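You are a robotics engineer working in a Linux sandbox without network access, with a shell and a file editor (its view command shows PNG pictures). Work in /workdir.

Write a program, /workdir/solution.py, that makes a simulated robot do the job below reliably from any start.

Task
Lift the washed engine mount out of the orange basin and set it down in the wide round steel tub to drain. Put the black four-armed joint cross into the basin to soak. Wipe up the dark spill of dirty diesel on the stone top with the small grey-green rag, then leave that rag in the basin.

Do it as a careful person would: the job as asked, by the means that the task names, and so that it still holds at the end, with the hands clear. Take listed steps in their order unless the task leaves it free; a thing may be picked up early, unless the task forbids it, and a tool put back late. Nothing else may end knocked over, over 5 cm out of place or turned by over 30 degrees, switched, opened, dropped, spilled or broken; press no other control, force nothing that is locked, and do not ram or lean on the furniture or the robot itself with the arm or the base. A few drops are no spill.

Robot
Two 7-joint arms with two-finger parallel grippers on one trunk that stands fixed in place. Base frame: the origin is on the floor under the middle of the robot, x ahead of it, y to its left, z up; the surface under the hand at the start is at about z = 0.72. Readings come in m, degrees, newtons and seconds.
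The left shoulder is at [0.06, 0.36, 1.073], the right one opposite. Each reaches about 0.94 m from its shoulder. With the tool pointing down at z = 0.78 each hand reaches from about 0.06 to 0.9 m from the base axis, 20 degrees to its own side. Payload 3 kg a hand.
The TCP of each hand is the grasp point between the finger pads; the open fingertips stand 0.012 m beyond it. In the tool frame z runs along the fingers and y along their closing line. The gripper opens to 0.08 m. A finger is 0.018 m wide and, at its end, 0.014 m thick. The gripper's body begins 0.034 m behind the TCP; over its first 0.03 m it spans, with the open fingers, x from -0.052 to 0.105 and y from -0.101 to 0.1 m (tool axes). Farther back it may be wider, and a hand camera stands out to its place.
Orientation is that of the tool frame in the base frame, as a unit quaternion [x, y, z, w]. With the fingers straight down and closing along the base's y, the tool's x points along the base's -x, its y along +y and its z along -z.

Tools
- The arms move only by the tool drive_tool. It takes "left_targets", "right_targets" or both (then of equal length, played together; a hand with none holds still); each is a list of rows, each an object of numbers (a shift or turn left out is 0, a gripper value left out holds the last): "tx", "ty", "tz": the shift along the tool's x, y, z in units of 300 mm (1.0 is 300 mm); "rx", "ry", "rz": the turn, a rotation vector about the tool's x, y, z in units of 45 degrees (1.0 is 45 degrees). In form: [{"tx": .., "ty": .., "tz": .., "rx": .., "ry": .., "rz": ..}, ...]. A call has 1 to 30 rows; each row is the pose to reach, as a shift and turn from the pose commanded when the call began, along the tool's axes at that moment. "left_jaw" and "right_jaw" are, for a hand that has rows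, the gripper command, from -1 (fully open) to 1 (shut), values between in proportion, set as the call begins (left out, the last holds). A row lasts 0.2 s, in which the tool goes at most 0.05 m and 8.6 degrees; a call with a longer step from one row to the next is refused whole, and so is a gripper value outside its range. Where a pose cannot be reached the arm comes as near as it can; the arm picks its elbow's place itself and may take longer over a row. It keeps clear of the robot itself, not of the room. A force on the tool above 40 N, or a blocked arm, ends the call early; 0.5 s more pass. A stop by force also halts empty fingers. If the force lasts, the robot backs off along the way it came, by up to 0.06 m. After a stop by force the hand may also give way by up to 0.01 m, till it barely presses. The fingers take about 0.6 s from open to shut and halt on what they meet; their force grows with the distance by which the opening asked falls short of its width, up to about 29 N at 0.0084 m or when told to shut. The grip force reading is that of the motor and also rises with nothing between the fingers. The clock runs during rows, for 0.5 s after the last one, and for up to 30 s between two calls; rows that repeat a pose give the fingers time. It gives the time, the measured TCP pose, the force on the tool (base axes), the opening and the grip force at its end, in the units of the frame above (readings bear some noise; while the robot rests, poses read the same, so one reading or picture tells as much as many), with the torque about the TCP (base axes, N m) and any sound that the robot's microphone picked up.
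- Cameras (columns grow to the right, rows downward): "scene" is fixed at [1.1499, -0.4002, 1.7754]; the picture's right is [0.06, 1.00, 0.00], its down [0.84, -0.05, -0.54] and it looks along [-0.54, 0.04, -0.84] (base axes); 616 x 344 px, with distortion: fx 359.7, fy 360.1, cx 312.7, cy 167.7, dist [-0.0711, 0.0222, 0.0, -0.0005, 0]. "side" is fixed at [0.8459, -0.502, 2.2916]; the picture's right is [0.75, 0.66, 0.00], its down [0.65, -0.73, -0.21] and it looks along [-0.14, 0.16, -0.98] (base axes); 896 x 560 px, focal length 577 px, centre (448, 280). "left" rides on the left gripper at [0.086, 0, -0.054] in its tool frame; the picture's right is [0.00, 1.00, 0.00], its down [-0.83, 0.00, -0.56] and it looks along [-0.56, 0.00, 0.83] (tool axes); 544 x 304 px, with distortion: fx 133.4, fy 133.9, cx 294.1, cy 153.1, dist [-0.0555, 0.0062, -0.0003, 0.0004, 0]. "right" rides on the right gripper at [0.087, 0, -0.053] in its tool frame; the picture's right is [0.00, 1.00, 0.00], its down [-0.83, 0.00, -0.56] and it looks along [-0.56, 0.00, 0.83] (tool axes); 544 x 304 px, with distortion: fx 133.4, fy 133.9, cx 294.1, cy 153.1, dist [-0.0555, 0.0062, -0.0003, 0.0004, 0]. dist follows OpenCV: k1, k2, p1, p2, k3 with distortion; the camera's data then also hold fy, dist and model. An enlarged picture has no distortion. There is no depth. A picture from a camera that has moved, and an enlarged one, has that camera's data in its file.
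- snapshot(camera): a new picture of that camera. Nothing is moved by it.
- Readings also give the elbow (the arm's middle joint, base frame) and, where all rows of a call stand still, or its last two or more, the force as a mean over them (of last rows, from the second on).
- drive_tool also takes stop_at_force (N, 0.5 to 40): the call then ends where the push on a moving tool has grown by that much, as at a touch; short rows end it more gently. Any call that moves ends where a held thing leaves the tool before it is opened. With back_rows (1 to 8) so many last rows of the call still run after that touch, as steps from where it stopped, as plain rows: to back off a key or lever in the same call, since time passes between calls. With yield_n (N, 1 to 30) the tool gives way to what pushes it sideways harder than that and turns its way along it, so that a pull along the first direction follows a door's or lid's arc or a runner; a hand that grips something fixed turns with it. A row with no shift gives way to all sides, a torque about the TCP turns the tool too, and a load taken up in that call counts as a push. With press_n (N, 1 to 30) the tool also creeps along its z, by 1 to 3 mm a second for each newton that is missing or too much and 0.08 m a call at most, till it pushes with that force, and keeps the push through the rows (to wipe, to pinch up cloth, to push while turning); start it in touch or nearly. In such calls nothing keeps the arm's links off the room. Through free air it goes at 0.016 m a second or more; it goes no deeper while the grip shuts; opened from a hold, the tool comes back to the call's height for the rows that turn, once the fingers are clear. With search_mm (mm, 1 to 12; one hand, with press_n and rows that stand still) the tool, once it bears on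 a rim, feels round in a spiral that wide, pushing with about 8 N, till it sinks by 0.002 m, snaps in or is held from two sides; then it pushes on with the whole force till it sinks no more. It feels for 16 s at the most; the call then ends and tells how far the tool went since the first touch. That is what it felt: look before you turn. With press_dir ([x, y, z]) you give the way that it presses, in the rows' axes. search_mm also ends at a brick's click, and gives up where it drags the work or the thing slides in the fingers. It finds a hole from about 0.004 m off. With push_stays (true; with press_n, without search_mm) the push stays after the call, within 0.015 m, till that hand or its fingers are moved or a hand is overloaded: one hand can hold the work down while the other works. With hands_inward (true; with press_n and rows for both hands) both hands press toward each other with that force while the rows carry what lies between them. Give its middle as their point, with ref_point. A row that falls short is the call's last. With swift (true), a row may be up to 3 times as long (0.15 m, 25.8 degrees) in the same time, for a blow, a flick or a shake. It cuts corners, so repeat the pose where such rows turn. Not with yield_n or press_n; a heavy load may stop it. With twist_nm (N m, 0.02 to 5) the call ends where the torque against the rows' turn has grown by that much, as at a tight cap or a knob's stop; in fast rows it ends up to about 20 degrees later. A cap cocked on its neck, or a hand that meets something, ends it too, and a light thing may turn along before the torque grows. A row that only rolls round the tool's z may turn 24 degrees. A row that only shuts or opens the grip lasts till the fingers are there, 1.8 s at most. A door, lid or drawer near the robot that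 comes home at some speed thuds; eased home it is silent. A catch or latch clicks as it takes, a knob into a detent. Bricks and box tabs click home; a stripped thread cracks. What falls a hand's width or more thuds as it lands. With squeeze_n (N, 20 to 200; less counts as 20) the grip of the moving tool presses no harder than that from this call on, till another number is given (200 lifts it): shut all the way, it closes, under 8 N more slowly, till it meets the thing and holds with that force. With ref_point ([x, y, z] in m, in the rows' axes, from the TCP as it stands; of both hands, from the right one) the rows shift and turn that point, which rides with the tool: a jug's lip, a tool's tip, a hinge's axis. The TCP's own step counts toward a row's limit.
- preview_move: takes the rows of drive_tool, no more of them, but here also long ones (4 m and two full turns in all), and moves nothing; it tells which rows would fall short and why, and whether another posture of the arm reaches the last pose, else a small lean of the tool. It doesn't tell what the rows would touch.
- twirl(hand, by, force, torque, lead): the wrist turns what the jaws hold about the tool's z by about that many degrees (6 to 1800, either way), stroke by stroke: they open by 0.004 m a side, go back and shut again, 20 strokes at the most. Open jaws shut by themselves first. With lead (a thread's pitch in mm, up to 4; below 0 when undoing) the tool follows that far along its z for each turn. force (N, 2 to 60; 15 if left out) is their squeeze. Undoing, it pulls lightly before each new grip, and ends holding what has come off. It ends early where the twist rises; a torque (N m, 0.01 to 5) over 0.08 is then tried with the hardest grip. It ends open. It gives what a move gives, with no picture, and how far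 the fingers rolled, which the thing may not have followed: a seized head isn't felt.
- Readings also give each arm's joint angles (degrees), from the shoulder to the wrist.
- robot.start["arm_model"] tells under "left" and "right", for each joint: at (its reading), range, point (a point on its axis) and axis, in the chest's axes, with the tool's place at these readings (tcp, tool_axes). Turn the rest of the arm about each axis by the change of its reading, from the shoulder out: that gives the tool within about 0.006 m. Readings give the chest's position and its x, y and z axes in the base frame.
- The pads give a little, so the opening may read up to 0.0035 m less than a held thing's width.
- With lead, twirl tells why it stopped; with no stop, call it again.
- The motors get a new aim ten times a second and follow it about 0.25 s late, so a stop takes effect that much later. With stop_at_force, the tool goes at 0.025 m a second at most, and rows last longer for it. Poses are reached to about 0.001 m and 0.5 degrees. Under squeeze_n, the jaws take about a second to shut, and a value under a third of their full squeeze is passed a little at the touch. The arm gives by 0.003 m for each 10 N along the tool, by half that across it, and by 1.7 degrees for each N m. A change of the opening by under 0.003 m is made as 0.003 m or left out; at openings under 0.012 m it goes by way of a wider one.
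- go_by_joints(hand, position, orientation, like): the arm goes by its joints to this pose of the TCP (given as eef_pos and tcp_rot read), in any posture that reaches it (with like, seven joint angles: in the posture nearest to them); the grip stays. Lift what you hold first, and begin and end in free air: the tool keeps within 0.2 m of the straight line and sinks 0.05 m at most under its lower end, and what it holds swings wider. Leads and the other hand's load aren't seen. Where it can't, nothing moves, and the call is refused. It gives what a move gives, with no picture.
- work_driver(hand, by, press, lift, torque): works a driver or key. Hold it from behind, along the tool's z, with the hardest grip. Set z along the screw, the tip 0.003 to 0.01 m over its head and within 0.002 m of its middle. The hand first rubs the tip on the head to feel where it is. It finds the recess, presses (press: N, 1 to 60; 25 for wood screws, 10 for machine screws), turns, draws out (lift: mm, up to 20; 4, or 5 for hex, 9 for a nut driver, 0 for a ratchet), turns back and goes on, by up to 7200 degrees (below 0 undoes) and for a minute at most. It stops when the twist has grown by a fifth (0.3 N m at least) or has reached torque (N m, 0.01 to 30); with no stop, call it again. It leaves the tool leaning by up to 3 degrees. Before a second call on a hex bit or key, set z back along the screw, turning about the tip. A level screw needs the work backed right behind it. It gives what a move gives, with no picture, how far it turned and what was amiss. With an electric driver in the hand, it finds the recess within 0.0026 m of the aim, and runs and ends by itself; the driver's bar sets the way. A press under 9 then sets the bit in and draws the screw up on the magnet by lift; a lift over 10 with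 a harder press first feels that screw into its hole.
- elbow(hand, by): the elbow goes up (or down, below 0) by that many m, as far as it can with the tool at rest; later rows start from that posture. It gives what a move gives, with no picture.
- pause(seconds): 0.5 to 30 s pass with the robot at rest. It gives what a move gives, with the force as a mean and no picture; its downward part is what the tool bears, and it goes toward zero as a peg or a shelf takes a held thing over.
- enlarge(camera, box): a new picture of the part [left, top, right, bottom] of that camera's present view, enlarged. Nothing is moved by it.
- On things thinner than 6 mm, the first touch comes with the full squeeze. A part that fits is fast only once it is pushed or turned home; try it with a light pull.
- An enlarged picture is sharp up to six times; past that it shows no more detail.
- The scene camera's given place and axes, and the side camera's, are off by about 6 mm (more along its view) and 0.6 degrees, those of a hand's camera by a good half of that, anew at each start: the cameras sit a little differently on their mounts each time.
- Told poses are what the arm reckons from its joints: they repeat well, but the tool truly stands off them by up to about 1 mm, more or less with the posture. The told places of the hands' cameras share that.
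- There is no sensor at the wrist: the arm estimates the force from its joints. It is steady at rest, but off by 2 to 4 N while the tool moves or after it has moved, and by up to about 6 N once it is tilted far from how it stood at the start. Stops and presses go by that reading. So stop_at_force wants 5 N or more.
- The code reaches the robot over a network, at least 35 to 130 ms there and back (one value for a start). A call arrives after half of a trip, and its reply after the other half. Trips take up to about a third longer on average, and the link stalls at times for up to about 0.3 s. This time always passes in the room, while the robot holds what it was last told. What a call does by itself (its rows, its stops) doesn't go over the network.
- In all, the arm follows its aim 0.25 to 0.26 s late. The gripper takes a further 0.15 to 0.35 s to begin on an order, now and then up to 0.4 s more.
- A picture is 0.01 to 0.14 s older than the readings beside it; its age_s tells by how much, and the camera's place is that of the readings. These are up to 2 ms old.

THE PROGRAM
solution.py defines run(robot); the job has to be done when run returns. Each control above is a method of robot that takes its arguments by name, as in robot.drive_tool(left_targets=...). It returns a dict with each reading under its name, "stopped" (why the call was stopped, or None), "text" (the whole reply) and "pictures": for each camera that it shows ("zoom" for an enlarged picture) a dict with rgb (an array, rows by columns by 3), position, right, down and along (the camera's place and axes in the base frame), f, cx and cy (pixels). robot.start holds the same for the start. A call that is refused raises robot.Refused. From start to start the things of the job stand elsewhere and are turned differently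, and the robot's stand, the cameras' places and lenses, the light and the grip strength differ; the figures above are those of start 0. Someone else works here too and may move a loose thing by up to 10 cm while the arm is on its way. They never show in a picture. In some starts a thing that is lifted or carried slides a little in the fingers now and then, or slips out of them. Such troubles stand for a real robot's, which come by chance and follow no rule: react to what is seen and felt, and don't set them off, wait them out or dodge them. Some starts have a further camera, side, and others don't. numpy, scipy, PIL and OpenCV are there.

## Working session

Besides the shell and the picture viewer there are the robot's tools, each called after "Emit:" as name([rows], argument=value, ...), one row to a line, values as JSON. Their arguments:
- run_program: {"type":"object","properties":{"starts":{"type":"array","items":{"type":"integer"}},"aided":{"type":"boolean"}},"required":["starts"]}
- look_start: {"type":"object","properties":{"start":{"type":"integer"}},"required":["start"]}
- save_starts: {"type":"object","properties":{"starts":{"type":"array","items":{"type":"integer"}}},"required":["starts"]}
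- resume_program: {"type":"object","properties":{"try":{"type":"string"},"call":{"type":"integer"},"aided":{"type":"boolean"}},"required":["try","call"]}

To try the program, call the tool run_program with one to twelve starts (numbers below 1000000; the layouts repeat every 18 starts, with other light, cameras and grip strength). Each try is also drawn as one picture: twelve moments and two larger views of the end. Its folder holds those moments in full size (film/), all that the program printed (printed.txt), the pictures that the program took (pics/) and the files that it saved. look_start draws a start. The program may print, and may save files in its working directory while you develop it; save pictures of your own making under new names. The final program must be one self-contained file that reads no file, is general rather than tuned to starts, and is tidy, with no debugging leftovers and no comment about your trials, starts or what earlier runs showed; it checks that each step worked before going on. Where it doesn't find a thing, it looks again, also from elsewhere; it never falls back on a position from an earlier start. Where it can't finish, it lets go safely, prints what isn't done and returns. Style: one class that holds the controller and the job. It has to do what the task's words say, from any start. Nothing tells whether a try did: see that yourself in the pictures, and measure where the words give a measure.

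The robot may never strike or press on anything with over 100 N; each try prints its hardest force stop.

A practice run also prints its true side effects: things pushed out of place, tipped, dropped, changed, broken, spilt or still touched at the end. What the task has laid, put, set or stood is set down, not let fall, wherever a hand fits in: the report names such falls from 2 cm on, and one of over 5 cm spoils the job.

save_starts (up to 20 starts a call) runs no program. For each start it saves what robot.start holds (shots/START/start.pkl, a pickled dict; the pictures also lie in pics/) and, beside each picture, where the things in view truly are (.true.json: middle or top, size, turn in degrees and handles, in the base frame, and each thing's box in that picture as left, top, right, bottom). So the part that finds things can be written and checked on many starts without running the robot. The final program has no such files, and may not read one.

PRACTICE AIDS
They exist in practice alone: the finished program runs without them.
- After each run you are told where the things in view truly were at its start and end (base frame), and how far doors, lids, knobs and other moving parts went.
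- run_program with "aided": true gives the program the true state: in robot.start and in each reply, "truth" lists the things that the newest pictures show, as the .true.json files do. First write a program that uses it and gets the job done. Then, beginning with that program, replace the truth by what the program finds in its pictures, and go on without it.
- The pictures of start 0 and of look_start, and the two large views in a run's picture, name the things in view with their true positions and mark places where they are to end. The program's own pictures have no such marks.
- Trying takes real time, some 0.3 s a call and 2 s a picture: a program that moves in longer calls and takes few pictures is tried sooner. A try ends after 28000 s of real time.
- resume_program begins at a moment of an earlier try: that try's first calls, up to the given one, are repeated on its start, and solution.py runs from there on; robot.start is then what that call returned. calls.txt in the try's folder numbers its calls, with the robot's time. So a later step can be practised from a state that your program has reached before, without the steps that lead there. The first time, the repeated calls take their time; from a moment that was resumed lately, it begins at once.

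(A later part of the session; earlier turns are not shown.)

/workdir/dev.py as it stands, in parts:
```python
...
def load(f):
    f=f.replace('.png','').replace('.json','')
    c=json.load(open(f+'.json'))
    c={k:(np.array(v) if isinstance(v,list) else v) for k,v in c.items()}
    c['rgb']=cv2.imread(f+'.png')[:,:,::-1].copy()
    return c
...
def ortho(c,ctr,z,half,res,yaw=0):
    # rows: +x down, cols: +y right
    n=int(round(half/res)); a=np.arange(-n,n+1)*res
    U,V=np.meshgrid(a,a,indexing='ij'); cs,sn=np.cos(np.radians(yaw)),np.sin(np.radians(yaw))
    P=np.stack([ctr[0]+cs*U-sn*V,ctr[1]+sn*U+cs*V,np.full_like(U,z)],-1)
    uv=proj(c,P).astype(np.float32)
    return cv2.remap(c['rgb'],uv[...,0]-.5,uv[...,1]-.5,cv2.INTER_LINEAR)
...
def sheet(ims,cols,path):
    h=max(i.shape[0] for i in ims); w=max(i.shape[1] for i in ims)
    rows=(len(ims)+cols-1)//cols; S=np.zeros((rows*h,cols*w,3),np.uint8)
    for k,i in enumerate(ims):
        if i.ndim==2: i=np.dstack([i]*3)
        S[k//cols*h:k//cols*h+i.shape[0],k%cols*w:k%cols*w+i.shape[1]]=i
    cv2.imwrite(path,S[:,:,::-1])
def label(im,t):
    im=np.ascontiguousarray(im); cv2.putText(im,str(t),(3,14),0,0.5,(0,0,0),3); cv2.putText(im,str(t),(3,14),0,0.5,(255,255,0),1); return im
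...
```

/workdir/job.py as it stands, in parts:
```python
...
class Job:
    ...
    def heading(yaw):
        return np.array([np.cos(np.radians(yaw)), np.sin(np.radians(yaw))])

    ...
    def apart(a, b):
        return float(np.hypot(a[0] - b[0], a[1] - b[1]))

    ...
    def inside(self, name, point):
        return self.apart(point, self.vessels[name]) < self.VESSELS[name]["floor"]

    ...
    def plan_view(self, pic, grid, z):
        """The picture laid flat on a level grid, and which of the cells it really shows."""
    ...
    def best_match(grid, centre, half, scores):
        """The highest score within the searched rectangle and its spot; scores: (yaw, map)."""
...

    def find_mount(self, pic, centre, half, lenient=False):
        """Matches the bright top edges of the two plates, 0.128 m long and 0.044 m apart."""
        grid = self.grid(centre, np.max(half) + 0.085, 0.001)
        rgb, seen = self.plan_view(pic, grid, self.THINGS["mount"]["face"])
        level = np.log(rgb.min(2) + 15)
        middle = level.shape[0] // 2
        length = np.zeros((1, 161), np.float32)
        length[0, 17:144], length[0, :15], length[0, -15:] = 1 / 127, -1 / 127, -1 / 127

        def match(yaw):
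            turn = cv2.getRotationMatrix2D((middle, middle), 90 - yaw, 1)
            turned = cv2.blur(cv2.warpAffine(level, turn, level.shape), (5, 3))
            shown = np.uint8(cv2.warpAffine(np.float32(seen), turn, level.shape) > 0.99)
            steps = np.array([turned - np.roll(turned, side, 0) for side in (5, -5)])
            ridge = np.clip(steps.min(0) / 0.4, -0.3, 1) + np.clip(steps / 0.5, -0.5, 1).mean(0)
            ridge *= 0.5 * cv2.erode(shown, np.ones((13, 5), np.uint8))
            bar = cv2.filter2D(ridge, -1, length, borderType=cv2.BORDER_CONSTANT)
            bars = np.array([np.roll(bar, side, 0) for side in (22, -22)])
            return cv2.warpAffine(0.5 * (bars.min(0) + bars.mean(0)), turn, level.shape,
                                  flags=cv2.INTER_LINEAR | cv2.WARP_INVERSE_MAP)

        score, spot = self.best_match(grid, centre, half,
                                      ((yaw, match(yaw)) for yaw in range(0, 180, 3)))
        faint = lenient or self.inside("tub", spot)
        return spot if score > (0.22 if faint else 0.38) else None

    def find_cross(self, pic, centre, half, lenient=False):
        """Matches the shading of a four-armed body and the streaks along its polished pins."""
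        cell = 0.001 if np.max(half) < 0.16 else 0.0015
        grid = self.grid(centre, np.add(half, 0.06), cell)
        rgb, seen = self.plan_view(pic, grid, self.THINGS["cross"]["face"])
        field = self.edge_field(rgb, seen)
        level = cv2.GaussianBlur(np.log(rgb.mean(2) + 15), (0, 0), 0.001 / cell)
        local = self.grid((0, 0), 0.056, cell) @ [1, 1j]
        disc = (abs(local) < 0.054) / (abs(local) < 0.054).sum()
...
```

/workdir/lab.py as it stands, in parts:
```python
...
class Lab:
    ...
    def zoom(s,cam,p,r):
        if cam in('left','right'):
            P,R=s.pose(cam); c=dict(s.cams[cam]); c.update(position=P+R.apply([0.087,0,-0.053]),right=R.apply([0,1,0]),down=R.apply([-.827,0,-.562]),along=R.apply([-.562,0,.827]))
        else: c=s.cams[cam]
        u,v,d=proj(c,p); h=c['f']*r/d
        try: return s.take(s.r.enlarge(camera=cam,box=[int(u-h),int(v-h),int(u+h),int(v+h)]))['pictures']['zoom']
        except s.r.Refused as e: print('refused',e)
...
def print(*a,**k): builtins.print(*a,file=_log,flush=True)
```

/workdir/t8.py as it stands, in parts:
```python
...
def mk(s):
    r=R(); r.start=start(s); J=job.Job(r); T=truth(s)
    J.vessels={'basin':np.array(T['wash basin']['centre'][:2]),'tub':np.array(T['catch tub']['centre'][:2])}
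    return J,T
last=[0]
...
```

View /workdir/v/s.png

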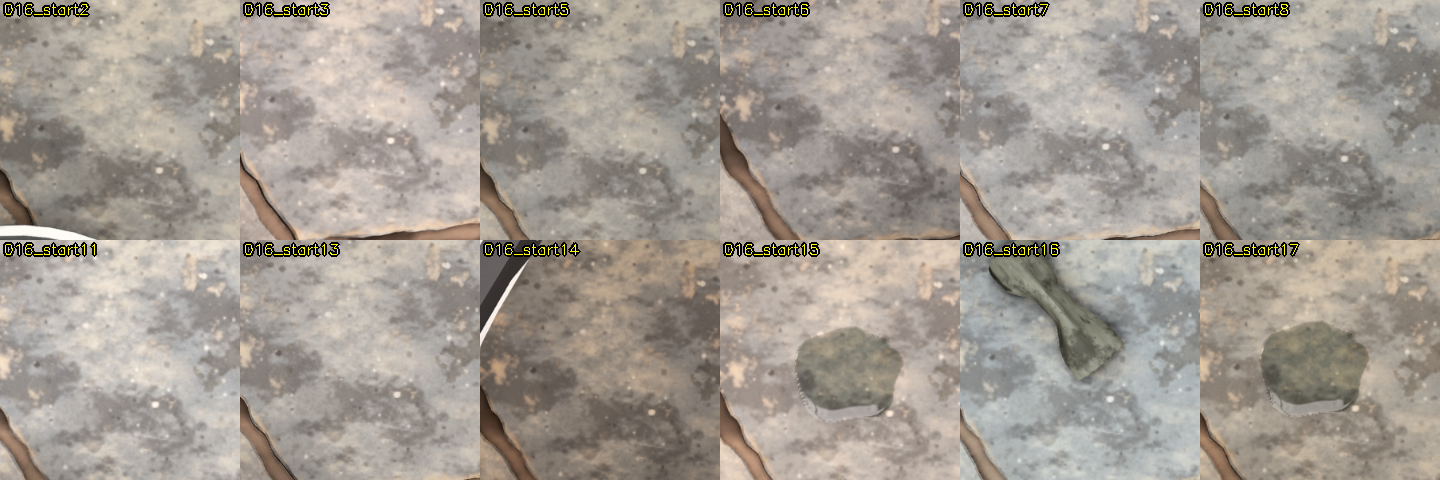

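```bash
cd /workdir && grep -n "residue" runs/016_start16/log.txt | head -20; ls runs/016_start16/pics | grep -v json | tr '\n' ' '; cat sh.py; cat dev.py
```

```text
180:  residue <pic left> [0.4,-0.167]  -> []
181:  residue <pic scene> [0.384,-0.174]  -> []
182:  residue <pic side> [0.38,-0.176]  -> <(309, 2)>
230:  residue <pic left> [0.4,-0.167]  -> []
231:  residue <pic scene> [0.384,-0.174]  -> []
232:  residue <pic side> [0.38,-0.176]  -> <(208, 2)>
280:  residue <pic left> [0.4,-0.167]  -> []
281:  residue <pic scene> [0.384,-0.174]  -> []
282:  residue <pic side> [0.38,-0.176]  -> <(220, 2)>
330:  residue <pic left> [0.4,-0.167]  -> []
331:  residue <pic scene> [0.384,-0.174]  -> []
332:  residue <pic side> [0.38,-0.176]  -> <(129, 2)>
380:  residue <pic left> [0.4,-0.167]  -> []
381:  residue <pic scene> [0.384,-0.174]  -> []
382:  residue <pic side> [0.38,-0.176]  -> <(212, 2)>
430:  residue <pic left> [0.4,-0.167]  -> []
431:  residue <pic scene> [0.384,-0.174]  -> []
432:  residue <pic side> [0.38,-0.176]  -> <(219, 2)>
000_left.png 000_right.png 000_scene.png 000_side.png 002_zoom.png 003_zoom.png 004_zoom.png 006_right.png 009_right.png 012_zoom.png 016_zoom.png 021_zoom.png 030_scene.png 031_left.png 036_scene.png 037_left.png 040_zoom.png 044_zoom.png 047_zoom.png 050_zoom.png 055_zoom.png 064_scene.png 065_left.png 070_scene.png 071_left.png 074_zoom.png 078_zoom.png 082_zoom.png 086_zoom.png 102_zoom.png 125_zoom.png 128_zoom.png 132_zoom.png 138_zoom.png 139_zoom.png 140_zoom.png 150_zoom.png 171_zoom.png 174_zoom.png 178_zoom.png 184_zoom.png 185_zoom.png 186_zoom.png 195_zoom.png 215_zoom.png 218_zoom.png 222_zoom.png 228_zoom.png 229_zoom.png 230_zoom.png 238_zoom.png 258_zoom.png 261_zoom.png 265_zoom.png 270_zoom.png 271_zoom.png 272_zoom.png 281_zoom.png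 300_zoom.png 303_zoom.png 307_zoom.png 312_zoom.png 313_zoom.png 314_zoom.png 323_zoom.png 342_zoom.png 345_zoom.png 349_zoom.png 354_zoom.png 355_zoom.png 356_zoom.png 364_zoom.png import sys,glob,os
from dev import *
d=glob.glob(f'runs/{sys.argv[1]}*')[0]; cols=int(sys.argv[2]); w=int(sys.argv[3])
fs=sorted(glob.glob(d+'/pics/*.png')); 
if len(sys.argv)>4: fs=[f for f in fs if os.path.basename(f)[:3] in [a.zfill(3) for a in sys.argv[4:]]]
else: fs=[f for f in fs if not os.path.basename(f).startswith('000')]
ims=[]
for f in fs:
    i=cv2.imread(f)[:,:,::-1]; ims.append(label(cv2.resize(i,(w,int(w*0.57)),interpolation=cv2.INTER_AREA),os.path.basename(f)[:-4]))
sheet(ims,cols,'v/a.png')
import json,cv2,numpy as np,glob
def load(f):
    f=f.replace('.png','').replace('.json','')
    c=json.load(open(f+'.json'))
    c={k:(np.array(v) if isinstance(v,list) else v) for k,v in c.items()}
    c['rgb']=cv2.imread(f+'.png')[:,:,::-1].copy()
    return c
def proj(c,P):
    d=np.asarray(P,float)-c['position']; z=d@c['along']; zz=np.maximum(z,1e-3); x=d@c['right']/zz; y=d@c['down']/zz
    if 'dist' in c:
        k1,k2,p1,p2,k3=c['dist']; r=np.minimum(x*x+y*y,9); s=1+k1*r+k2*r*r+k3*r**3
        x,y=x*s+2*p1*x*y+p2*(r+2*x*x), y*s+p1*(r+2*y*y)+2*p2*x*y
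    return np.stack([c['cx']+c['f']*x, c['cy']+c.get('fy',c['f'])*y],-1)
def ortho(c,ctr,z,half,res,yaw=0):
    # rows: +x down, cols: +y right
    n=int(round(half/res)); a=np.arange(-n,n+1)*res
    U,V=np.meshgrid(a,a,indexing='ij'); cs,sn=np.cos(np.radians(yaw)),np.sin(np.radians(yaw))
    P=np.stack([ctr[0]+cs*U-sn*V,ctr[1]+sn*U+cs*V,np.full_like(U,z)],-1)
    uv=proj(c,P).astype(np.float32)
    return cv2.remap(c['rgb'],uv[...,0]-.5,uv[...,1]-.5,cv2.INTER_LINEAR)
def grid(im,res,step=0.01):
    im=im.copy(); n=im.shape[0]//2; s=step/res
    for k in range(-int(n/s),int(n/s)+1):
        i=int(round(n+k*s)); col=(255,255,0) if k==0 else ((0,255,255) if k%5==0 else (0,255,0))
        im[i,::4]=col; im[::4,i]=col
    return im
def sheet(ims,cols,path):
    h=max(i.shape[0] for i in ims); w=max(i.shape[1] for i in ims)
    rows=(len(ims)+cols-1)//cols; S=np.zeros((rows*h,cols*w,3),np.uint8)
    for k,i in enumerate(ims):
        if i.ndim==2: i=np.dstack([i]*3)
        S[k//cols*h:k//cols*h+i.shape[0],k%cols*w:k%cols*w+i.shape[1]]=i
    cv2.imwrite(path,S[:,:,::-1])
def label(im,t):
    im=np.ascontiguousarray(im); cv2.putText(im,str(t),(3,14),0,0.5,(0,0,0),3); cv2.putText(im,str(t),(3,14),0,0.5,(255,255,0),1); return im
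import os
def dataset(pat='runs/01[01]_start*'):
    out=[]
    for d in sorted(glob.glob(pat)):
        zs=sorted(glob.glob(d+'/z*.json')); ps=sorted(glob.glob(d+'/pics/*zoom.png'))
        for z,p in zip(zs,ps):
            m=json.load(open(z)); m['file']=p; m['run']=d[5:]; m['T']={t['name']:t for t in m['truth'] or []}; m['k']=int(z[-7:-5]); out.append(m)
    return out
```

```bash
cd /workdir && sed -n 25,75p runs/016_start7/log.txt | cut -c1-230
```

```text
    < locate  -> [0.71,-0.472,120.]
    reachable  -> True
    choose  -> [[0.71,-0.472,1.05,-60.,0.],[0.71,-0.472,0.92,-60.,0.],[0.71,-0.472,0.835,-60.,0.]]
    drive [0.71,-0.472,1.05,-60.,0.]  -> None | t=15.2 p=[0.711,-0.472,1.05,-60.101,0.057] F=[0.2, -0.8, 0.6] o=0.0801 g=0.1
    best_match  -> [0.839,[0.706,-0.473,120.]]
    find_mount <pic right> [0.71,-0.472,120.] 0.030  -> [0.706,-0.473,120.]
    reachable  -> True
    choose  -> [[0.706,-0.473,1.05,-60.,0.],[0.706,-0.473,0.92,-60.,0.],[0.706,-0.473,0.835,-60.,0.]]
    drive [0.706,-0.473,1.05,-60.,0.]  -> None | t=16.3 p=[0.706,-0.474,1.05,-59.845,0.214] F=[-0.4, -0.6, 0.8] o=0.0801 g=0.1
    drive [0.706,-0.473,0.92,-60.,0.] step=0.030 -> None | t=17.9 p=[0.706,-0.472,0.92,-60.002,-0.073] F=[0.1, -0.3, 1.9] o=0.0801 g=0.0
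    best_match  -> [0.843,[0.71,-0.478,120.]]
    find_mount <pic right> [0.706,-0.473,120.] 0.030 lenient=True -> [0.71,-0.478,120.]
    drive [0.706,-0.473,0.84,-60.,0.] step=0.003 stop_at_force=8 -> None | t=24.1 p=[0.706,-0.474,0.84,-60.002,0.057] F=[-0.1, 0.4, 0.5] o=0.0801 g=0.0
    drive [0.706,-0.473,0.835,-60.,0.] step=0.002 stop_at_force=6 -> None | t=25.4 p=[0.706,-0.473,0.836,-60.002,0.057] F=[-0.2, 0.8, 0.3] o=0.0801 g=0.1
    set_jaws 0  -> None | t=27.2 p=[0.705,-0.474,0.835,-60.101,0.073] F=[-2.2, -2.1, 0.8] o=0.0501 g=31.2
    drive [0.706,-0.473,1.025,-60.,0.] step=0.020 -> stopped in row 5 (right hand): the held thing left the tool; the commanded pose is now the | t=28.9 p=[0.706,-0.473,0.927,-60.101,-0.13] F=[-0.8, -0.4, -0.1] o=0.0 g=24.5
    still_held   -> False
    set_jaws 0.080  -> None | t=31.1 p=[0.706,-0.472,0.927,-60.101,-0.13] F=[-0.8, -0.5, -0.3] o=0.0801 g=0.0
    > locate mount 
      drive [0.706,-0.473,0.96,-60.101,-0.13] [0.706,-0.473,1.050,0,0]  -> None | t=33.7 p=[0.705,-0.473,1.05,-0.115,0.344] F=[-0.6, 0.8, 0.4] o=0.0801 g=0.1
      best_match  -> [0.766,[0.711,-0.467,120.]]
      find_mount <pic right> [0.706,-0.473] 0.120  -> [0.711,-0.467,120.]
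    < locate  -> [0.711,-0.467,120.]
    reachable  -> True
    choose  -> [[0.711,-0.467,1.05,-60.,0.],[0.711,-0.467,0.92,-60.,0.],[0.711,-0.467,0.835,-60.,0.]]
    drive [0.711,-0.467,1.05,-60.,0.]  -> None | t=36.7 p=[0.711,-0.467,1.05,-60.158,-0.099] F=[0.1, -0.3, 0.3] o=0.0801 g=0.0
    best_match  -> [0.776,[0.71,-0.471,123.]]
    find_mount <pic right> [0.711,-0.467,120.] 0.030  -> [0.71,-0.471,123.]
    reachable  -> True
    choose  -> [[0.71,-0.471,1.05,-57.,0.],[0.71,-0.471,0.92,-57.,0.],[0.71,-0.471,0.835,-57.,0.]]
    drive [0.71,-0.471,1.05,-57.,0.]  -> None | t=38.0 p=[0.71,-0.471,1.05,-56.819,-0.201] F=[0.1, 0.2, 0.6] o=0.0801 g=0.1
    drive [0.71,-0.471,0.92,-57.,0.] step=0.030 -> None | t=39.5 p=[0.711,-0.471,0.92,-56.819,-0.101] F=[-0.9, 0.6, 1.1] o=0.0801 g=0.0
    best_match  -> [0.774,[0.71,-0.469,120.]]
    find_mount <pic right> [0.71,-0.471,123.] 0.030 lenient=True -> [0.71,-0.469,120.]
    drive [0.71,-0.471,0.84,-57.,0.] step=0.003 stop_at_force=8 -> None | t=45.8 p=[0.71,-0.471,0.84,-57.129,0.101] F=[-0.5, -1.1, 1.6] o=0.0801 g=0.1
    drive [0.71,-0.471,0.835,-57.,0.] step=0.002 stop_at_force=6 -> None | t=47.0 p=[0.71,-0.471,0.834,-57.129,0.101] F=[-0.5, -1.1, 2.0] o=0.0801 g=0.1
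    set_jaws 0  -> None | t=48.7 p=[0.71,-0.472,0.835,-56.974,0.155] F=[-2.0, -2.6, 1.8] o=0.0501 g=31.2
    drive [0.71,-0.471,1.025,-57.,0.] step=0.020 -> None | t=51.3 p=[0.711,-0.47,1.025,-57.075,0.055] F=[-0.1, 1.1, -18.6] o=0.0501 g=30.7
    still_held   -> True
  < fetch  -> [0.71,-0.471,123.]
  > deliver mount tub [[-0.,-0.],[-0.019,-0.007],[-0.037,-0.014],..] 0.835 
    reachable  -> True
    choose  -> [[0.798,-0.074,1.025,0.,0.],[0.798,-0.074,0.835,0.,0.]]
    drive [0.798,-0.074,1.025,0.,0.] step=0.025 -> None | t=55.6 p=[0.798,-0.074,1.025,0.115,0.23] F=[-0.2, 0.3, -17.8] o=0.0501 g=30.5
    still_held   -> True
    best_match  -> [0.642,[0.798,-0.074,0.]]
    find_vessel tub [<pic scene>,<pic left>] [0.798,-0.074] 0.130 0.004  -> [0.798,-0.074]
    vessel_moved tub  -> False
    drive [0.798,-0.074,0.88,0.,0.] step=0.005 stop_at_force=10 -> None | t=62.9 p=[0.797,-0.075,0.881,0.115,-0.229] F=[0.3, -1.1, -17.2] o=0.0501 g=30.1
    still_held   -> True
    drive [0.798,-0.074,0.827,0.,0.] step=0.002 stop_at_force=12 -> stopped in row 27 (right hand): the force on the tool changed by as much as was asked; the | t=69.1 p=[0.797,-0.075,0.836,0.115,-0.458] F=[0.1, -1.3, -13.4] o=0.0
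```

```bash
cd /workdir && python sh.py 016_start16 3 480 138 139 140 184 185 186 354 355 356
```

```text
(no output)
```

View /workdir/v/a.png

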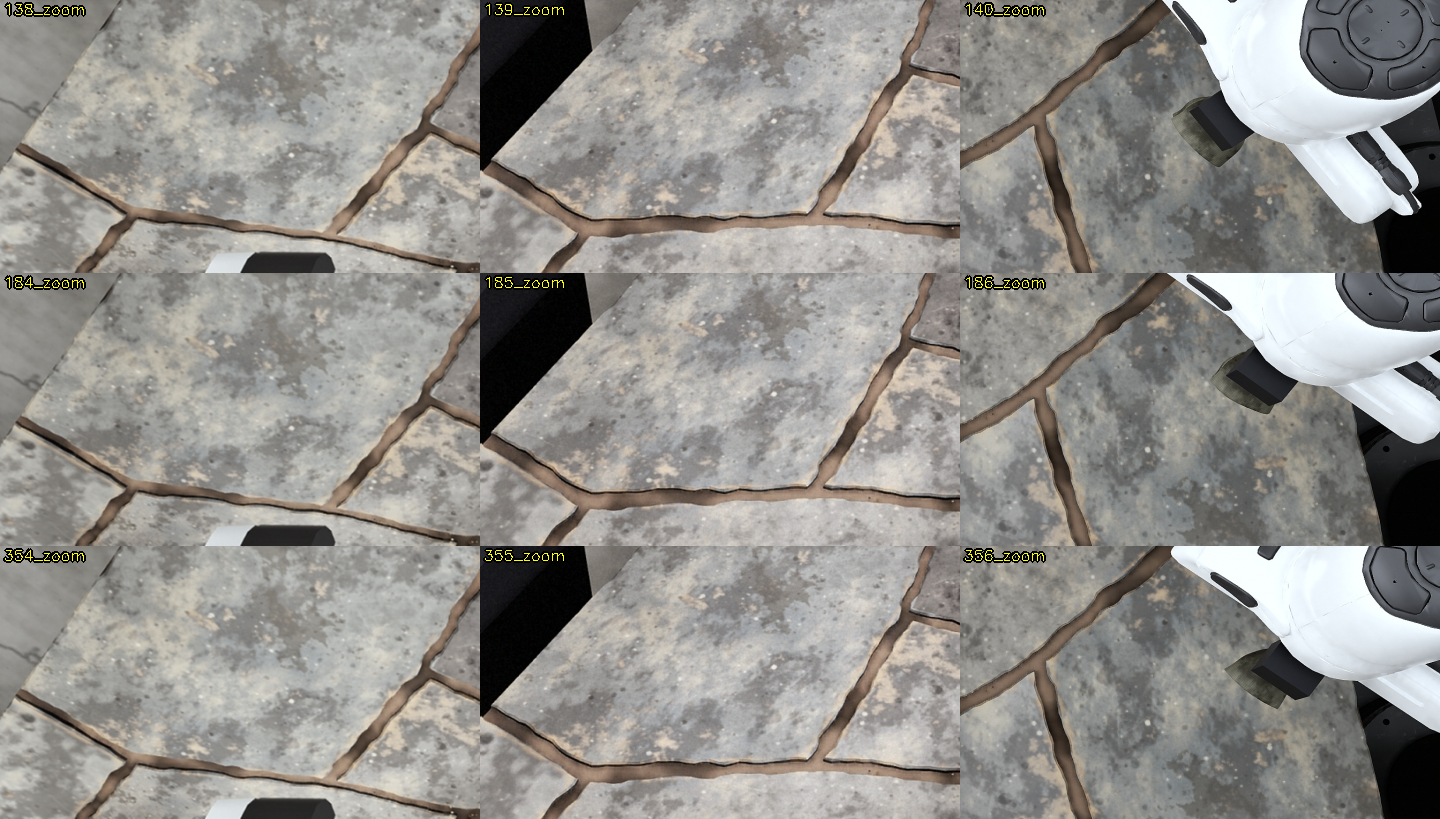

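```bash
cd /workdir && sed -n 36,72p runs/016_start17/log.txt | cut -c1-200; ls runs/016_start17/pics | grep -v json | tr '\n' ' '
```

```text
    find_mount <pic right> [0.602,-0.65,120.] 0.030 lenient=True -> [0.604,-0.652,120.]
    drive [0.602,-0.65,0.84,-60.,0.] step=0.003 stop_at_force=8 -> None | t=23.9 p=[0.603,-0.65,0.841,-60.101,0.099] F=[-0.3, 0.0, 0.7] o=0.08 g=0.0
    drive [0.602,-0.65,0.835,-60.,0.] step=0.002 stop_at_force=6 -> None | t=25.3 p=[0.603,-0.65,0.835,-60.101,0.099] F=[1.2, -0.4, -0.4] o=0.08 g=0.0
    set_jaws 0  -> None | t=27.1 p=[0.601,-0.65,0.835,-60.101,0.099] F=[1.5, -0.2, 0.0] o=0.05 g=42.6
    drive [0.602,-0.65,1.025,-60.,0.] step=0.020 -> None | t=29.6 p=[0.602,-0.65,1.024,-60.101,-0.099] F=[1.0, -0.6, -20.1] o=0.05 g=41.2
    still_held   -> True
  < fetch  -> [0.602,-0.65,120.]
  > deliver mount tub [[-0.,-0.],[-0.019,-0.005],[-0.039,-0.011],..] 0.835 
    reachable  -> True
    choose  -> [[0.696,-0.184,1.025,0.,0.],[0.696,-0.184,0.835,0.,0.]]
    drive [0.696,-0.184,1.025,0.,0.] step=0.025 -> None | t=34.2 p=[0.695,-0.183,1.026,0.115,0.] F=[0.5, 0.6, -18.3] o=0.05 g=42.0
    still_held   -> True
    best_match  -> [0.497,[0.696,-0.18,0.]]
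    find_vessel tub [<pic scene>,<pic left>] [0.696,-0.184] 0.130 0.004  -> [0.696,-0.18]
    vessel_moved tub  -> False
    drive [0.696,-0.184,0.88,0.,0.] step=0.005 stop_at_force=10 -> None | t=41.1 p=[0.697,-0.185,0.88,0.115,0.229] F=[1.5, -0.2, -18.0] o=0.05 g=42.3
    still_held   -> True
    drive [0.696,-0.184,0.827,0.,0.] step=0.002 stop_at_force=12 -> stopped in row 27 (right hand): the force on the tool changed by as much as was asked; the | t=47.2 p=[0.696,-0.185,0.835,0.115,-0.1
    best_match  -> [0.380,[0.696,-0.18,0.]]
    find_vessel tub [<pic scene>,<pic left>] [0.696,-0.184] 0.130 0.004  -> [0.696,-0.18]
    vessel_moved tub  -> False
    set_jaws 0.068  -> None | t=49.1 p=[0.695,-0.184,0.835,0.115,-0.115] F=[0.6, -0.2, -0.8] o=0.068 g=0.0
    drive [0.695,-0.184,0.96,0.115,-0.115] [0.695,-0.184,1.05,0.115,-0.115]  -> None | t=50.9 p=[0.696,-0.183,1.05,0.115,-0.115] F=[1.2, -0.2, -2.4] o=0.068 g=0.1
    best_match  -> [0.193,[0.7,-0.184,0.]]
    find_mount <pic right> [0.696,-0.184,0.835,0.,0.] 0.060  -> None
  < deliver  -> False
  > fetch mount 
    set_jaws 0.080  -> None | t=53.0 p=[0.696,-0.184,1.05,0.115,-0.115] F=[1.3, 1.1, -1.5] o=0.08 g=0.1
    > locate mount 
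      drive [0.695,-0.184,1.050,0,0]  -> None | t=53.8 p=[0.696,-0.184,1.05,0.115,-0.115] F=[1.0, -0.7, 0.0] o=0.08 g=0.0
      best_match  -> [0.189,[0.707,-0.184,0.]]
      find_mount <pic right> [0.695,-0.184] 0.120  -> None
      drive [0.420,-0.330,1.120,0,0]  -> None | t=56.5 p=[0.419,-0.328,1.119,-0.344,0.344] F=[0.1, 0.7, 1.7] o=0.08 g=0.1
      best_match  -> [0.161,[0.513,-0.13,45.]]
      find_mount <pic right> [0.480,-0.330] [0.210,0.220]  -> None
      drive [0.420,0.000,1.120,0,0]  -> None | t=60.7 p=[0.419,-0.001,1.121,-0.,-0.115] F=[1.4, 0.5, 0.2] o=0.08 g=0.1
      best_match  -> [0.215,[0.452,0.066,105.]]
000_left.png 000_right.png 000_scene.png 000_side.png 002_zoom.png 003_zoom.png 004_zoom.png 006_right.png 009_right.png 012_zoom.png 016_zoom.png 020_zoom.png 030_scene.png 031_left.png 036_scene.png 037_left.png 040_zoom.png 044_zoom.png 046_zoom.png 049_zoom.png 052_zoom.png 054_zoom.png 057_zoom.png 059_zoom.png 062_zoom.png 064_zoom.png 067_zoom.png 068_zoom.png 070_zoom.png 073_zoom.png 076_zoom.png 
```

```bash
cd /workdir && cat t8.py | head -30; cat t9.py | head -40; cat truth.py | head -30; grep -h "0.060" runs/01[456]*/log.txt -B1 | grep -A1 best_match | grep -B1 find_mount | grep best_match | cut -c1-80
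```

```text
from dev import *
from truth import *
import job, types, time, sys
class R: pass
def mk(s):
    r=R(); r.start=start(s); J=job.Job(r); T=truth(s)
    J.vessels={'basin':np.array(T['wash basin']['centre'][:2]),'tub':np.array(T['catch tub']['centre'][:2])}
    return J,T
last=[0]
bm=job.Job.best_match
def bm2(*a):
    r=bm(*a); last[0]=r[0]; return r
job.Job.best_match=staticmethod(bm2)
if __name__=='__main__':
  for s in list(range(36)):
    J,T=mk(s); o=[]
    for n in J.VESSELS:
        c=J.find_vessel(n,[J.cameras[k] for k in('scene','left','right')],*J.AREA,0.004); o.append('%s %.2f e%s'%(n,last[0],None if c is None else round(1000*J.apart(c,J.vessels[n]))))
    print(s,o)
from t8 import *
from multiprocessing import Pool
D=dataset()
def one(run):
    s=int(run.split('start')[1]); J,T=mk(s); o=[]
    def rep(tag,sp,c): o.append('%s %.2f e%s'%(tag,last[0],None if sp is None else round(1000*J.apart(sp,c))))
    for d in D:
        if d['run']!=run: continue
        pic=load(d['file']); pic['camera']=d['cam']; t=d['T']
        if d['tag']=='cross':
            c=np.array(t['universal joint cross']['centre']) if 'universal joint cross' in t else None
            if c is not None: rep('x',J.find_cross(pic,c,0.12 if d['pos'][2]>0.95 else 0.03,lenient=d['pos'][2]<0.95),c)
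        if d['tag']=='basin' and 'universal joint cross' in t:
            c=np.array(t['universal joint cross']['centre'])
            if J.inside('basin',c): rep('xb',J.find_cross(pic,c,0.06),c)
        if d['tag']=='basin' and 'small rag' in t and J.inside('basin',t['small rag']['centre']):
            c=np.array(t['small rag']['centre']); last[0]=0; rep('rb',J.find_rag(pic,c,0.06),c)
        if d['tag']=='rag':
            c=np.array(T['small rag']['centre']); last[0]=0; sp=J.find_rag(pic,c,0.12); rep('r'+d['cam'][0],sp,c); o[-1]+=' y%s'%(None if sp is None else round(sp[2]))
            if d['cam']!='right':
                sp=J.find_spill(pic,c,0.22); o.append('sp%s'%(None if sp is None else (1000*(sp-c[:2])).round()))
                if sp is not None: o.append('res%d'%len(J.residue(pic,sp)))
        if d['tag'] in('mount','mount_tub') and d['cam']=='right':
            m=t['engine mount']; c=np.array(m['centre'])[:2]-0.017*J.heading(m['yaw']-90); sp=J.find_mount(pic,c,0.12); rep('m',sp,c)
    return run+' '+' | '.join(o).replace(' 0.00','')
for l in Pool(4).map(one,sorted(set(d['run'] for d in D))): print(l)
import json,glob,pickle
def truth(s):
    T={}
    for f in sorted(glob.glob(f'shots/{s}/pics/*.true.json')):
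        for t in json.load(open(f))['things']: T.setdefault(t['name'],t)
    return T
def start(s): return pickle.load(open(f'shots/{s}/start.pkl','rb'))
if __name__=='__main__':
  for s in range(18):
    T=truth(s); S=start(s)
    print(s,list(S['pictures']),S['left_eef_pos'],S['right_eef_pos'],S['chest position'], S['pictures']['scene']['position'])
    for n,t in T.items(): print('   ',{k:v for k,v in t.items() if k not in('box','own_corners')})
    best_match  -> [0.319,[0.738,-0.209,0.]]
    best_match  -> [0.237,[0.692,-0.045,0.]]
    best_match  -> [0.291,[0.721,-0.231,0.]]
    best_match  -> [0.242,[0.661,-0.257,0.]]
    best_match  -> [0.270,[0.712,-0.123,0.]]
    best_match  -> [0.332,[0.805,-0.071,0.]]
    best_match  -> [0.290,[0.805,-0.179,0.]]
    best_match  -> [0.281,[0.702,-0.154,0.]]
    best_match  -> [0.263,[0.753,-0.223,0.]]
    best_match  -> [0.248,[0.704,-0.141,0.]]
    best_match  -> [0.281,[0.827,-0.185,0.]]
    best_match  -> [0.193,[0.7,-0.184,0.]]
    best_match  -> [0.223,[0.677,-0.206,0.]]
    best_match  -> [0.263,[0.715,-0.265,177.]]
    best_match  -> [0.271,[0.74,-0.03,177.]]
    best_match  -> [0.284,[0.678,-0.142,0.]]
    best_match  -> [0.336,[0.805,-0.07,0.]]
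    best_match  -> [0.267,[0.74,-0.023,0.]]
```

```bash
cd /workdir && cat > t10.py <<'EOF'
from t8 import *
import re
ims=[]
items=[]
for d in sorted(glob.glob('runs/01[456]_start*')):
    s=int(d.split('start')[1]); J,T=mk(s)
    # first zoom after the tub placement
    for f in sorted(glob.glob(d+'/pics/*zoom.png')):
        c=load(f)
        if abs(c['position'][2]-1.103)<0.01 and J.apart(c['position']+[0.087,0,0],J.vessels['tub'])<0.06:
            items.append((s,f)); break
json.dump(items,open('tubpics.json','w'))
for s,f in items[:24:2]:
    J,T=mk(s); c=load(f)
    ims.append(label(ortho(c,J.vessels['tub'],0.862,0.12,0.00075),s))
sheet(ims,5,'v/a.png'); print(len(items))
EOF
python t10.py
```

```text
16
```

View /workdir/v/a.png

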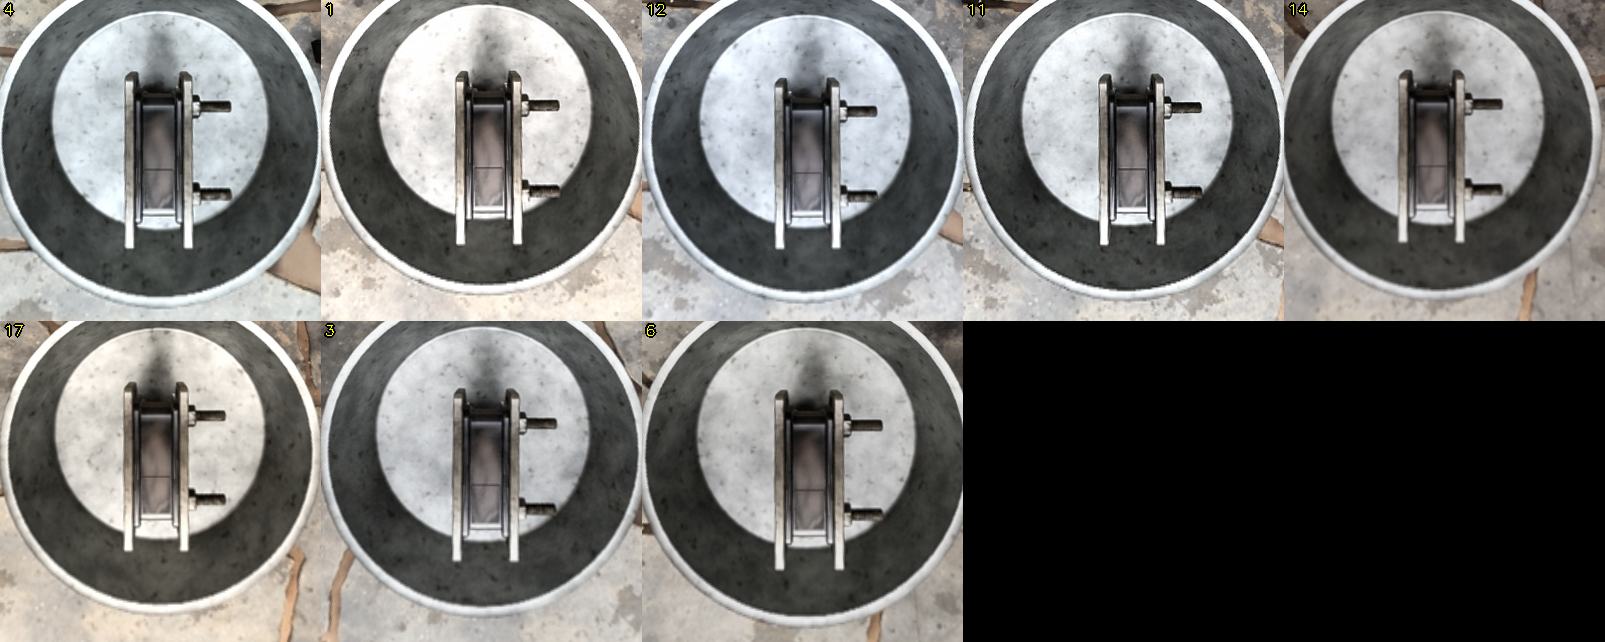

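```bash
cd /workdir && python - <<'EOF'
s=open('job.py').read()
a=s.index("            steps = np.array([turned - np.roll(turned, side, 0) for side in (5, -5)])")
b=s.index("            return cv2.warpAffine(0.5 * (bars.min(0)")
s=s[:a]+'''            shown = cv2.erode(shown, np.ones((13, 5), np.uint8))
            bars = []
            for side in (1, -1):
                inward, outward = (turned - np.roll(turned, side * by, 0) for by in (-5, 5))
                steps = np.array([inward, abs(outward)])
                ridge = np.clip(steps.min(0) / 0.4, -0.3, 1) + np.clip(steps / 0.5, -0.5, 1).mean(0)
                bar = cv2.filter2D(0.5 * shown * ridge, -1, length, borderType=cv2.BORDER_CONSTANT)
                bars.append(np.roll(bar, side * 22, 0))
            bars = np.array(bars)
'''+s[b:]
s=s.replace("""        faint = lenient or self.inside("tub", spot)
        return spot if score > (0.22 if faint else 0.38) else None""","""        return spot if score > (0.25 if lenient else 0.4) else None""")
open('job.py','w').write(s)
EOF
cat > t11.py <<'EOF'
from t8 import *
from multiprocessing import Pool
items=json.load(open('tubpics.json'))
def one(it):
    s,f=it; J,T=mk(s); pic=load(f); pic['camera']='right'
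    sp=J.find_mount(pic,J.vessels['tub'],0.06); o='%d tub %.2f %s'%(s,last[0],None if sp is None else (1000*(sp[:2]-J.vessels['tub'])).round().tolist()+[sp[2]])
    d=os.path.dirname(f)
    m=T['engine mount']; c=np.array(m['centre'])[:2]-0.017*J.heading(m['yaw']-90)
    for g in sorted(glob.glob(d+'/*zoom.png')):
        if g>=f: break
        pic=load(g); pic['camera']='right'
        if J.apart(pic['position'],c)<0.15 and pic['position'][2]<1.15:
            sp=J.find_mount(pic,c,0.12 if pic['position'][2]>1.05 else 0.03); o+=' | b %.2f %s'%(last[0],None if sp is None else round(1000*J.apart(sp,c)))
    return o
for l in Pool(4).map(one,items): print(l)
# lookouts of start 17 (mount in tub)
J,T=mk(17)
for g in sorted(glob.glob('runs/016_start17/pics/*zoom.png'))[7:]:
    pic=load(g); pic['camera']='x'
    p=pic['position']+pic['along']*(0.862-pic['position'][2])/pic['along'][2]
    sp=J.find_mount(pic,p[:2],(0.21,0.22),lenient=True); print(g[-12:],pic['position'].round(2),p[:2].round(2),'%.2f'%last[0],sp)
EOF
python t11.py
```

```text
4 tub 0.75 [2.0, -1.0, np.float64(0.0)] | b 0.75 5 | b 0.80 1 | b 0.74 2
0 tub 0.80 [-2.0, 4.0, np.float64(0.0)] | b 0.74 2 | b 0.87 4 | b 0.84 4
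1 tub 0.84 [-1.0, 5.0, np.float64(0.0)] | b 0.60 6 | b 0.81 6 | b 0.75 6
10 tub 0.81 [-3.0, -7.0, np.float64(0.0)] | b 0.50 3 | b 0.79 3 | b 0.70 5
12 tub 0.80 [3.0, 3.0, np.float64(0.0)] | b 0.57 4 | b 0.81 4 | b 0.72 3
9 tub 0.78 [3.0, 9.0, np.float64(0.0)] | b 0.73 4 | b 0.87 6 | b 0.83 5
11 tub 0.78 [0.0, 7.0, np.float64(0.0)] | b 0.64 4 | b 0.80 4 | b 0.75 4 | b 0.76 9 | b 0.81 10 | b 0.75 8
13 tub 0.74 [0.0, -4.0, np.float64(0.0)] | b 0.67 4 | b 0.86 1 | b 0.86 2
14 tub 0.78 [-1.0, -10.0, np.float64(0.0)] | b 0.58 0 | b 0.85 3 | b 0.77 2
16 tub 0.74 [-3.0, -7.0, np.float64(0.0)] | b 0.66 0 | b 0.80 1 | b 0.78 1
17 tub 0.80 [-11.0, -3.0, np.float64(0.0)] | b 0.51 47 | b 0.71 2 | b 0.69 5
2 tub 0.85 [-6.0, 6.0, np.float64(0.0)] | b 0.51 50 | b 0.79 4 | b 0.57 6
3 tub 0.76 [-4.0, 3.0, np.float64(0.0)] | b 0.64 4 | b 0.85 4 | b 0.75 4
5 tub 0.77 [-2.0, -10.0, np.float64(0.0)] | b 0.71 5 | b 0.88 2 | b 0.87 2
6 tub 0.75 [2.0, 5.0, np.float64(0.0)] | b 0.73 5 | b 0.79 6 | b 0.79 4
8 tub 0.81 [5.0, 13.0, np.float64(0.0)] | b 0.74 10 | b 0.83 8 | b 0.86 8
044_zoom.png [ 0.61 -0.18  1.11] [ 0.77 -0.18] 0.81 [ 0.69717334 -0.18428944  0.        ]
046_zoom.png [ 0.33 -0.33  1.17] [ 0.54 -0.33] 0.42 [ 0.41423074 -0.53179768 45.        ]
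049_zoom.png [ 0.33 -0.    1.18] [0.54 0.  ] 0.39 [4.86848982e-01 1.17358648e-01 1.26000000e+02]
052_zoom.png [ 0.34 -0.65  1.18] [ 0.55 -0.65] 0.54 [ 0.4072252  -0.55905896 48.        ]
054_zoom.png [ 0.61 -0.33  1.17] [ 0.83 -0.33] 0.79 [ 0.70204655 -0.18638391  0.        ]
057_zoom.png [ 0.61 -0.19  1.11] [ 0.78 -0.19] 0.78 [ 0.69856383 -0.18389383  0.        ]
059_zoom.png [ 0.6  -0.01  1.18] [ 0.81 -0.01] 0.88 [ 0.70109204 -0.18141577  0.        ]
062_zoom.png [ 0.62 -0.18  1.1 ] [ 0.78 -0.18] 0.75 [ 0.69797579 -0.18423616  0.        ]
064_zoom.png [ 0.61 -0.65  1.18] [ 0.83 -0.65] 0.27 [  0.62538704  -0.61886153 120.        ]
067_zoom.png [0.32 0.38 1.2 ] [0.48 0.22] 0.42 [ 0.68805661  0.3415236  48.        ]
068_zoom.png [0.73 0.17 1.68] [ 0.44 -0.38] 0.38 [  0.38175072  -0.25642367 177.        ]
070_zoom.png [ 0.75 -0.43  1.9 ] [ 0.49 -0.41] 0.44 [ 0.39803225 -0.63250032 90.        ]
073_zoom.png [ 0.62 -0.19  1.11] [ 0.78 -0.19] 0.75 [ 0.69888796 -0.18394136  0.        ]
076_zoom.png [ 0.75 -0.43  1.9 ] [ 0.49 -0.41] 0.20 None
```

```bash
cd /workdir && python - <<'EOF'
s=open('job.py').read()
a=s.index("    def find_mount(")
b=s.index("    def find_cross(")
s=s[:a]+'''    def find_mount(self, pic, centre, half, lenient=False):
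        """Matches the top edges of the two plates, 0.128 m long and 0.044 m apart.

        They are lighter than the rubber between them and than the basin round them.
        """
        grid = self.grid(centre, np.max(half) + 0.085, 0.001)
        rgb, seen = self.plan_view(pic, grid, self.THINGS["mount"]["face"])
        basin = np.linalg.norm(grid - self.vessels["basin"], axis=2) < 0.26
        layers = np.float32(np.dstack([np.log(rgb.min(2) + 15), seen, basin]))
        shape, middle = seen.shape, seen.shape[0] // 2
        length = np.zeros((1, 161), np.float32)
        length[0, 17:144], length[0, :15], length[0, -15:] = 1 / 127, -1 / 127, -1 / 127

        def match(yaw):
            turn = cv2.getRotationMatrix2D((middle, middle), 90 - yaw, 1)
            level, shown, dark = cv2.split(cv2.warpAffine(layers, turn, shape))
            level = cv2.blur(level, (5, 3))
            shown = cv2.erode(np.uint8(shown > 0.99), np.ones((13, 5), np.uint8))
            bars = []
            for side in (1, -1):
                inward, outward = (level - np.roll(level, side * by, 0) for by in (-5, 5))
                steps = np.array([inward, np.where(dark > 0.5, outward, abs(outward))])
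                ridge = np.clip(steps.min(0) / 0.4, -0.3, 1) + np.clip(steps / 0.5, -0.5, 1).mean(0)
                bar = cv2.filter2D(0.5 * shown * ridge, -1, length, borderType=cv2.BORDER_CONSTANT)
                bars.append(np.roll(bar, side * 22, 0))
            return cv2.warpAffine(0.5 * (np.min(bars, 0) + np.mean(bars, 0)), turn, shape,
                                  flags=cv2.INTER_LINEAR | cv2.WARP_INVERSE_MAP)

        score, spot = self.best_match(grid, centre, half,
                                      ((yaw, match(yaw)) for yaw in range(0, 180, 3)))
        return spot if score > (0.25 if lenient else 0.42) else None

'''+s[b:]
open('job.py','w').write(s)
EOF
python t11.py
```

```text
4 tub 0.75 [2.0, -1.0, np.float64(0.0)] | b 0.76 7 | b 0.85 2 | b 0.71 2
0 tub 0.80 [-2.0, 4.0, np.float64(0.0)] | b 0.75 2 | b 0.84 4 | b 0.83 4
1 tub 0.84 [-1.0, 5.0, np.float64(0.0)] | b 0.63 6 | b 0.80 8 | b 0.57 7
10 tub 0.81 [-3.0, -7.0, np.float64(0.0)] | b 0.53 4 | b 0.78 6 | b 0.54 5
12 tub 0.80 [3.0, 3.0, np.float64(0.0)] | b 0.61 4 | b 0.79 4 | b 0.56 4
9 tub 0.78 [3.0, 9.0, np.float64(0.0)] | b 0.76 4 | b 0.86 6 | b 0.82 5
11 tub 0.78 [0.0, 7.0, np.float64(0.0)] | b 0.67 4 | b 0.79 4 | b 0.55 3 | b 0.80 8 | b 0.81 7 | b 0.54 8
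13 tub 0.74 [0.0, -4.0, np.float64(0.0)] | b 0.69 4 | b 0.89 0 | b 0.86 2
14 tub 0.78 [-1.0, -10.0, np.float64(0.0)] | b 0.59 6 | b 0.85 2 | b 0.70 2
16 tub 0.74 [-3.0, -7.0, np.float64(0.0)] | b 0.68 0 | b 0.80 1 | b 0.67 0
17 tub 0.80 [-11.0, -3.0, np.float64(0.0)] | b 0.50 5 | b 0.71 2 | b 0.50 4
2 tub 0.85 [-6.0, 6.0, np.float64(0.0)] | b 0.50 6 | b 0.78 12 | b 0.45 6
3 tub 0.76 [-4.0, 3.0, np.float64(0.0)] | b 0.66 4 | b 0.83 4 | b 0.70 6
5 tub 0.77 [-2.0, -10.0, np.float64(0.0)] | b 0.73 5 | b 0.88 3 | b 0.90 2
6 tub 0.75 [2.0, 5.0, np.float64(0.0)] | b 0.72 4 | b 0.82 3 | b 0.67 4
8 tub 0.81 [5.0, 13.0, np.float64(0.0)] | b 0.77 10 | b 0.83 8 | b 0.87 8
044_zoom.png [ 0.61 -0.18  1.11] [ 0.77 -0.18] 0.81 [ 0.69717334 -0.18428944  0.        ]
046_zoom.png [ 0.33 -0.33  1.17] [ 0.54 -0.33] 0.37 [ 0.33423074 -0.38079768 87.        ]
049_zoom.png [ 0.33 -0.    1.18] [0.54 0.  ] 0.39 [4.86848982e-01 1.17358648e-01 1.26000000e+02]
052_zoom.png [ 0.34 -0.65  1.18] [ 0.55 -0.65] 0.34 [ 0.3482252  -0.43305896 27.        ]
054_zoom.png [ 0.61 -0.33  1.17] [ 0.83 -0.33] 0.79 [ 0.70204655 -0.18638391  0.        ]
057_zoom.png [ 0.61 -0.19  1.11] [ 0.78 -0.19] 0.78 [ 0.69856383 -0.18389383  0.        ]
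059_zoom.png [ 0.6  -0.01  1.18] [ 0.81 -0.01] 0.88 [ 0.70109204 -0.18141577  0.        ]
062_zoom.png [ 0.62 -0.18  1.1 ] [ 0.78 -0.18] 0.75 [ 0.69797579 -0.18423616  0.        ]
064_zoom.png [ 0.61 -0.65  1.18] [ 0.83 -0.65] 0.15 None
067_zoom.png [0.32 0.38 1.2 ] [0.48 0.22] 0.42 [ 0.68805661  0.3415236  48.        ]
068_zoom.png [0.73 0.17 1.68] [ 0.44 -0.38] 0.38 [  0.38175072  -0.25642367 177.        ]
070_zoom.png [ 0.75 -0.43  1.9 ] [ 0.49 -0.41] 0.38 [ 0.54803225 -0.19350032 87.        ]
073_zoom.png [ 0.62 -0.19  1.11] [ 0.78 -0.19] 0.75 [ 0.69888796 -0.18394136  0.        ]
076_zoom.png [ 0.75 -0.43  1.9 ] [ 0.49 -0.41] 0.20 None
```

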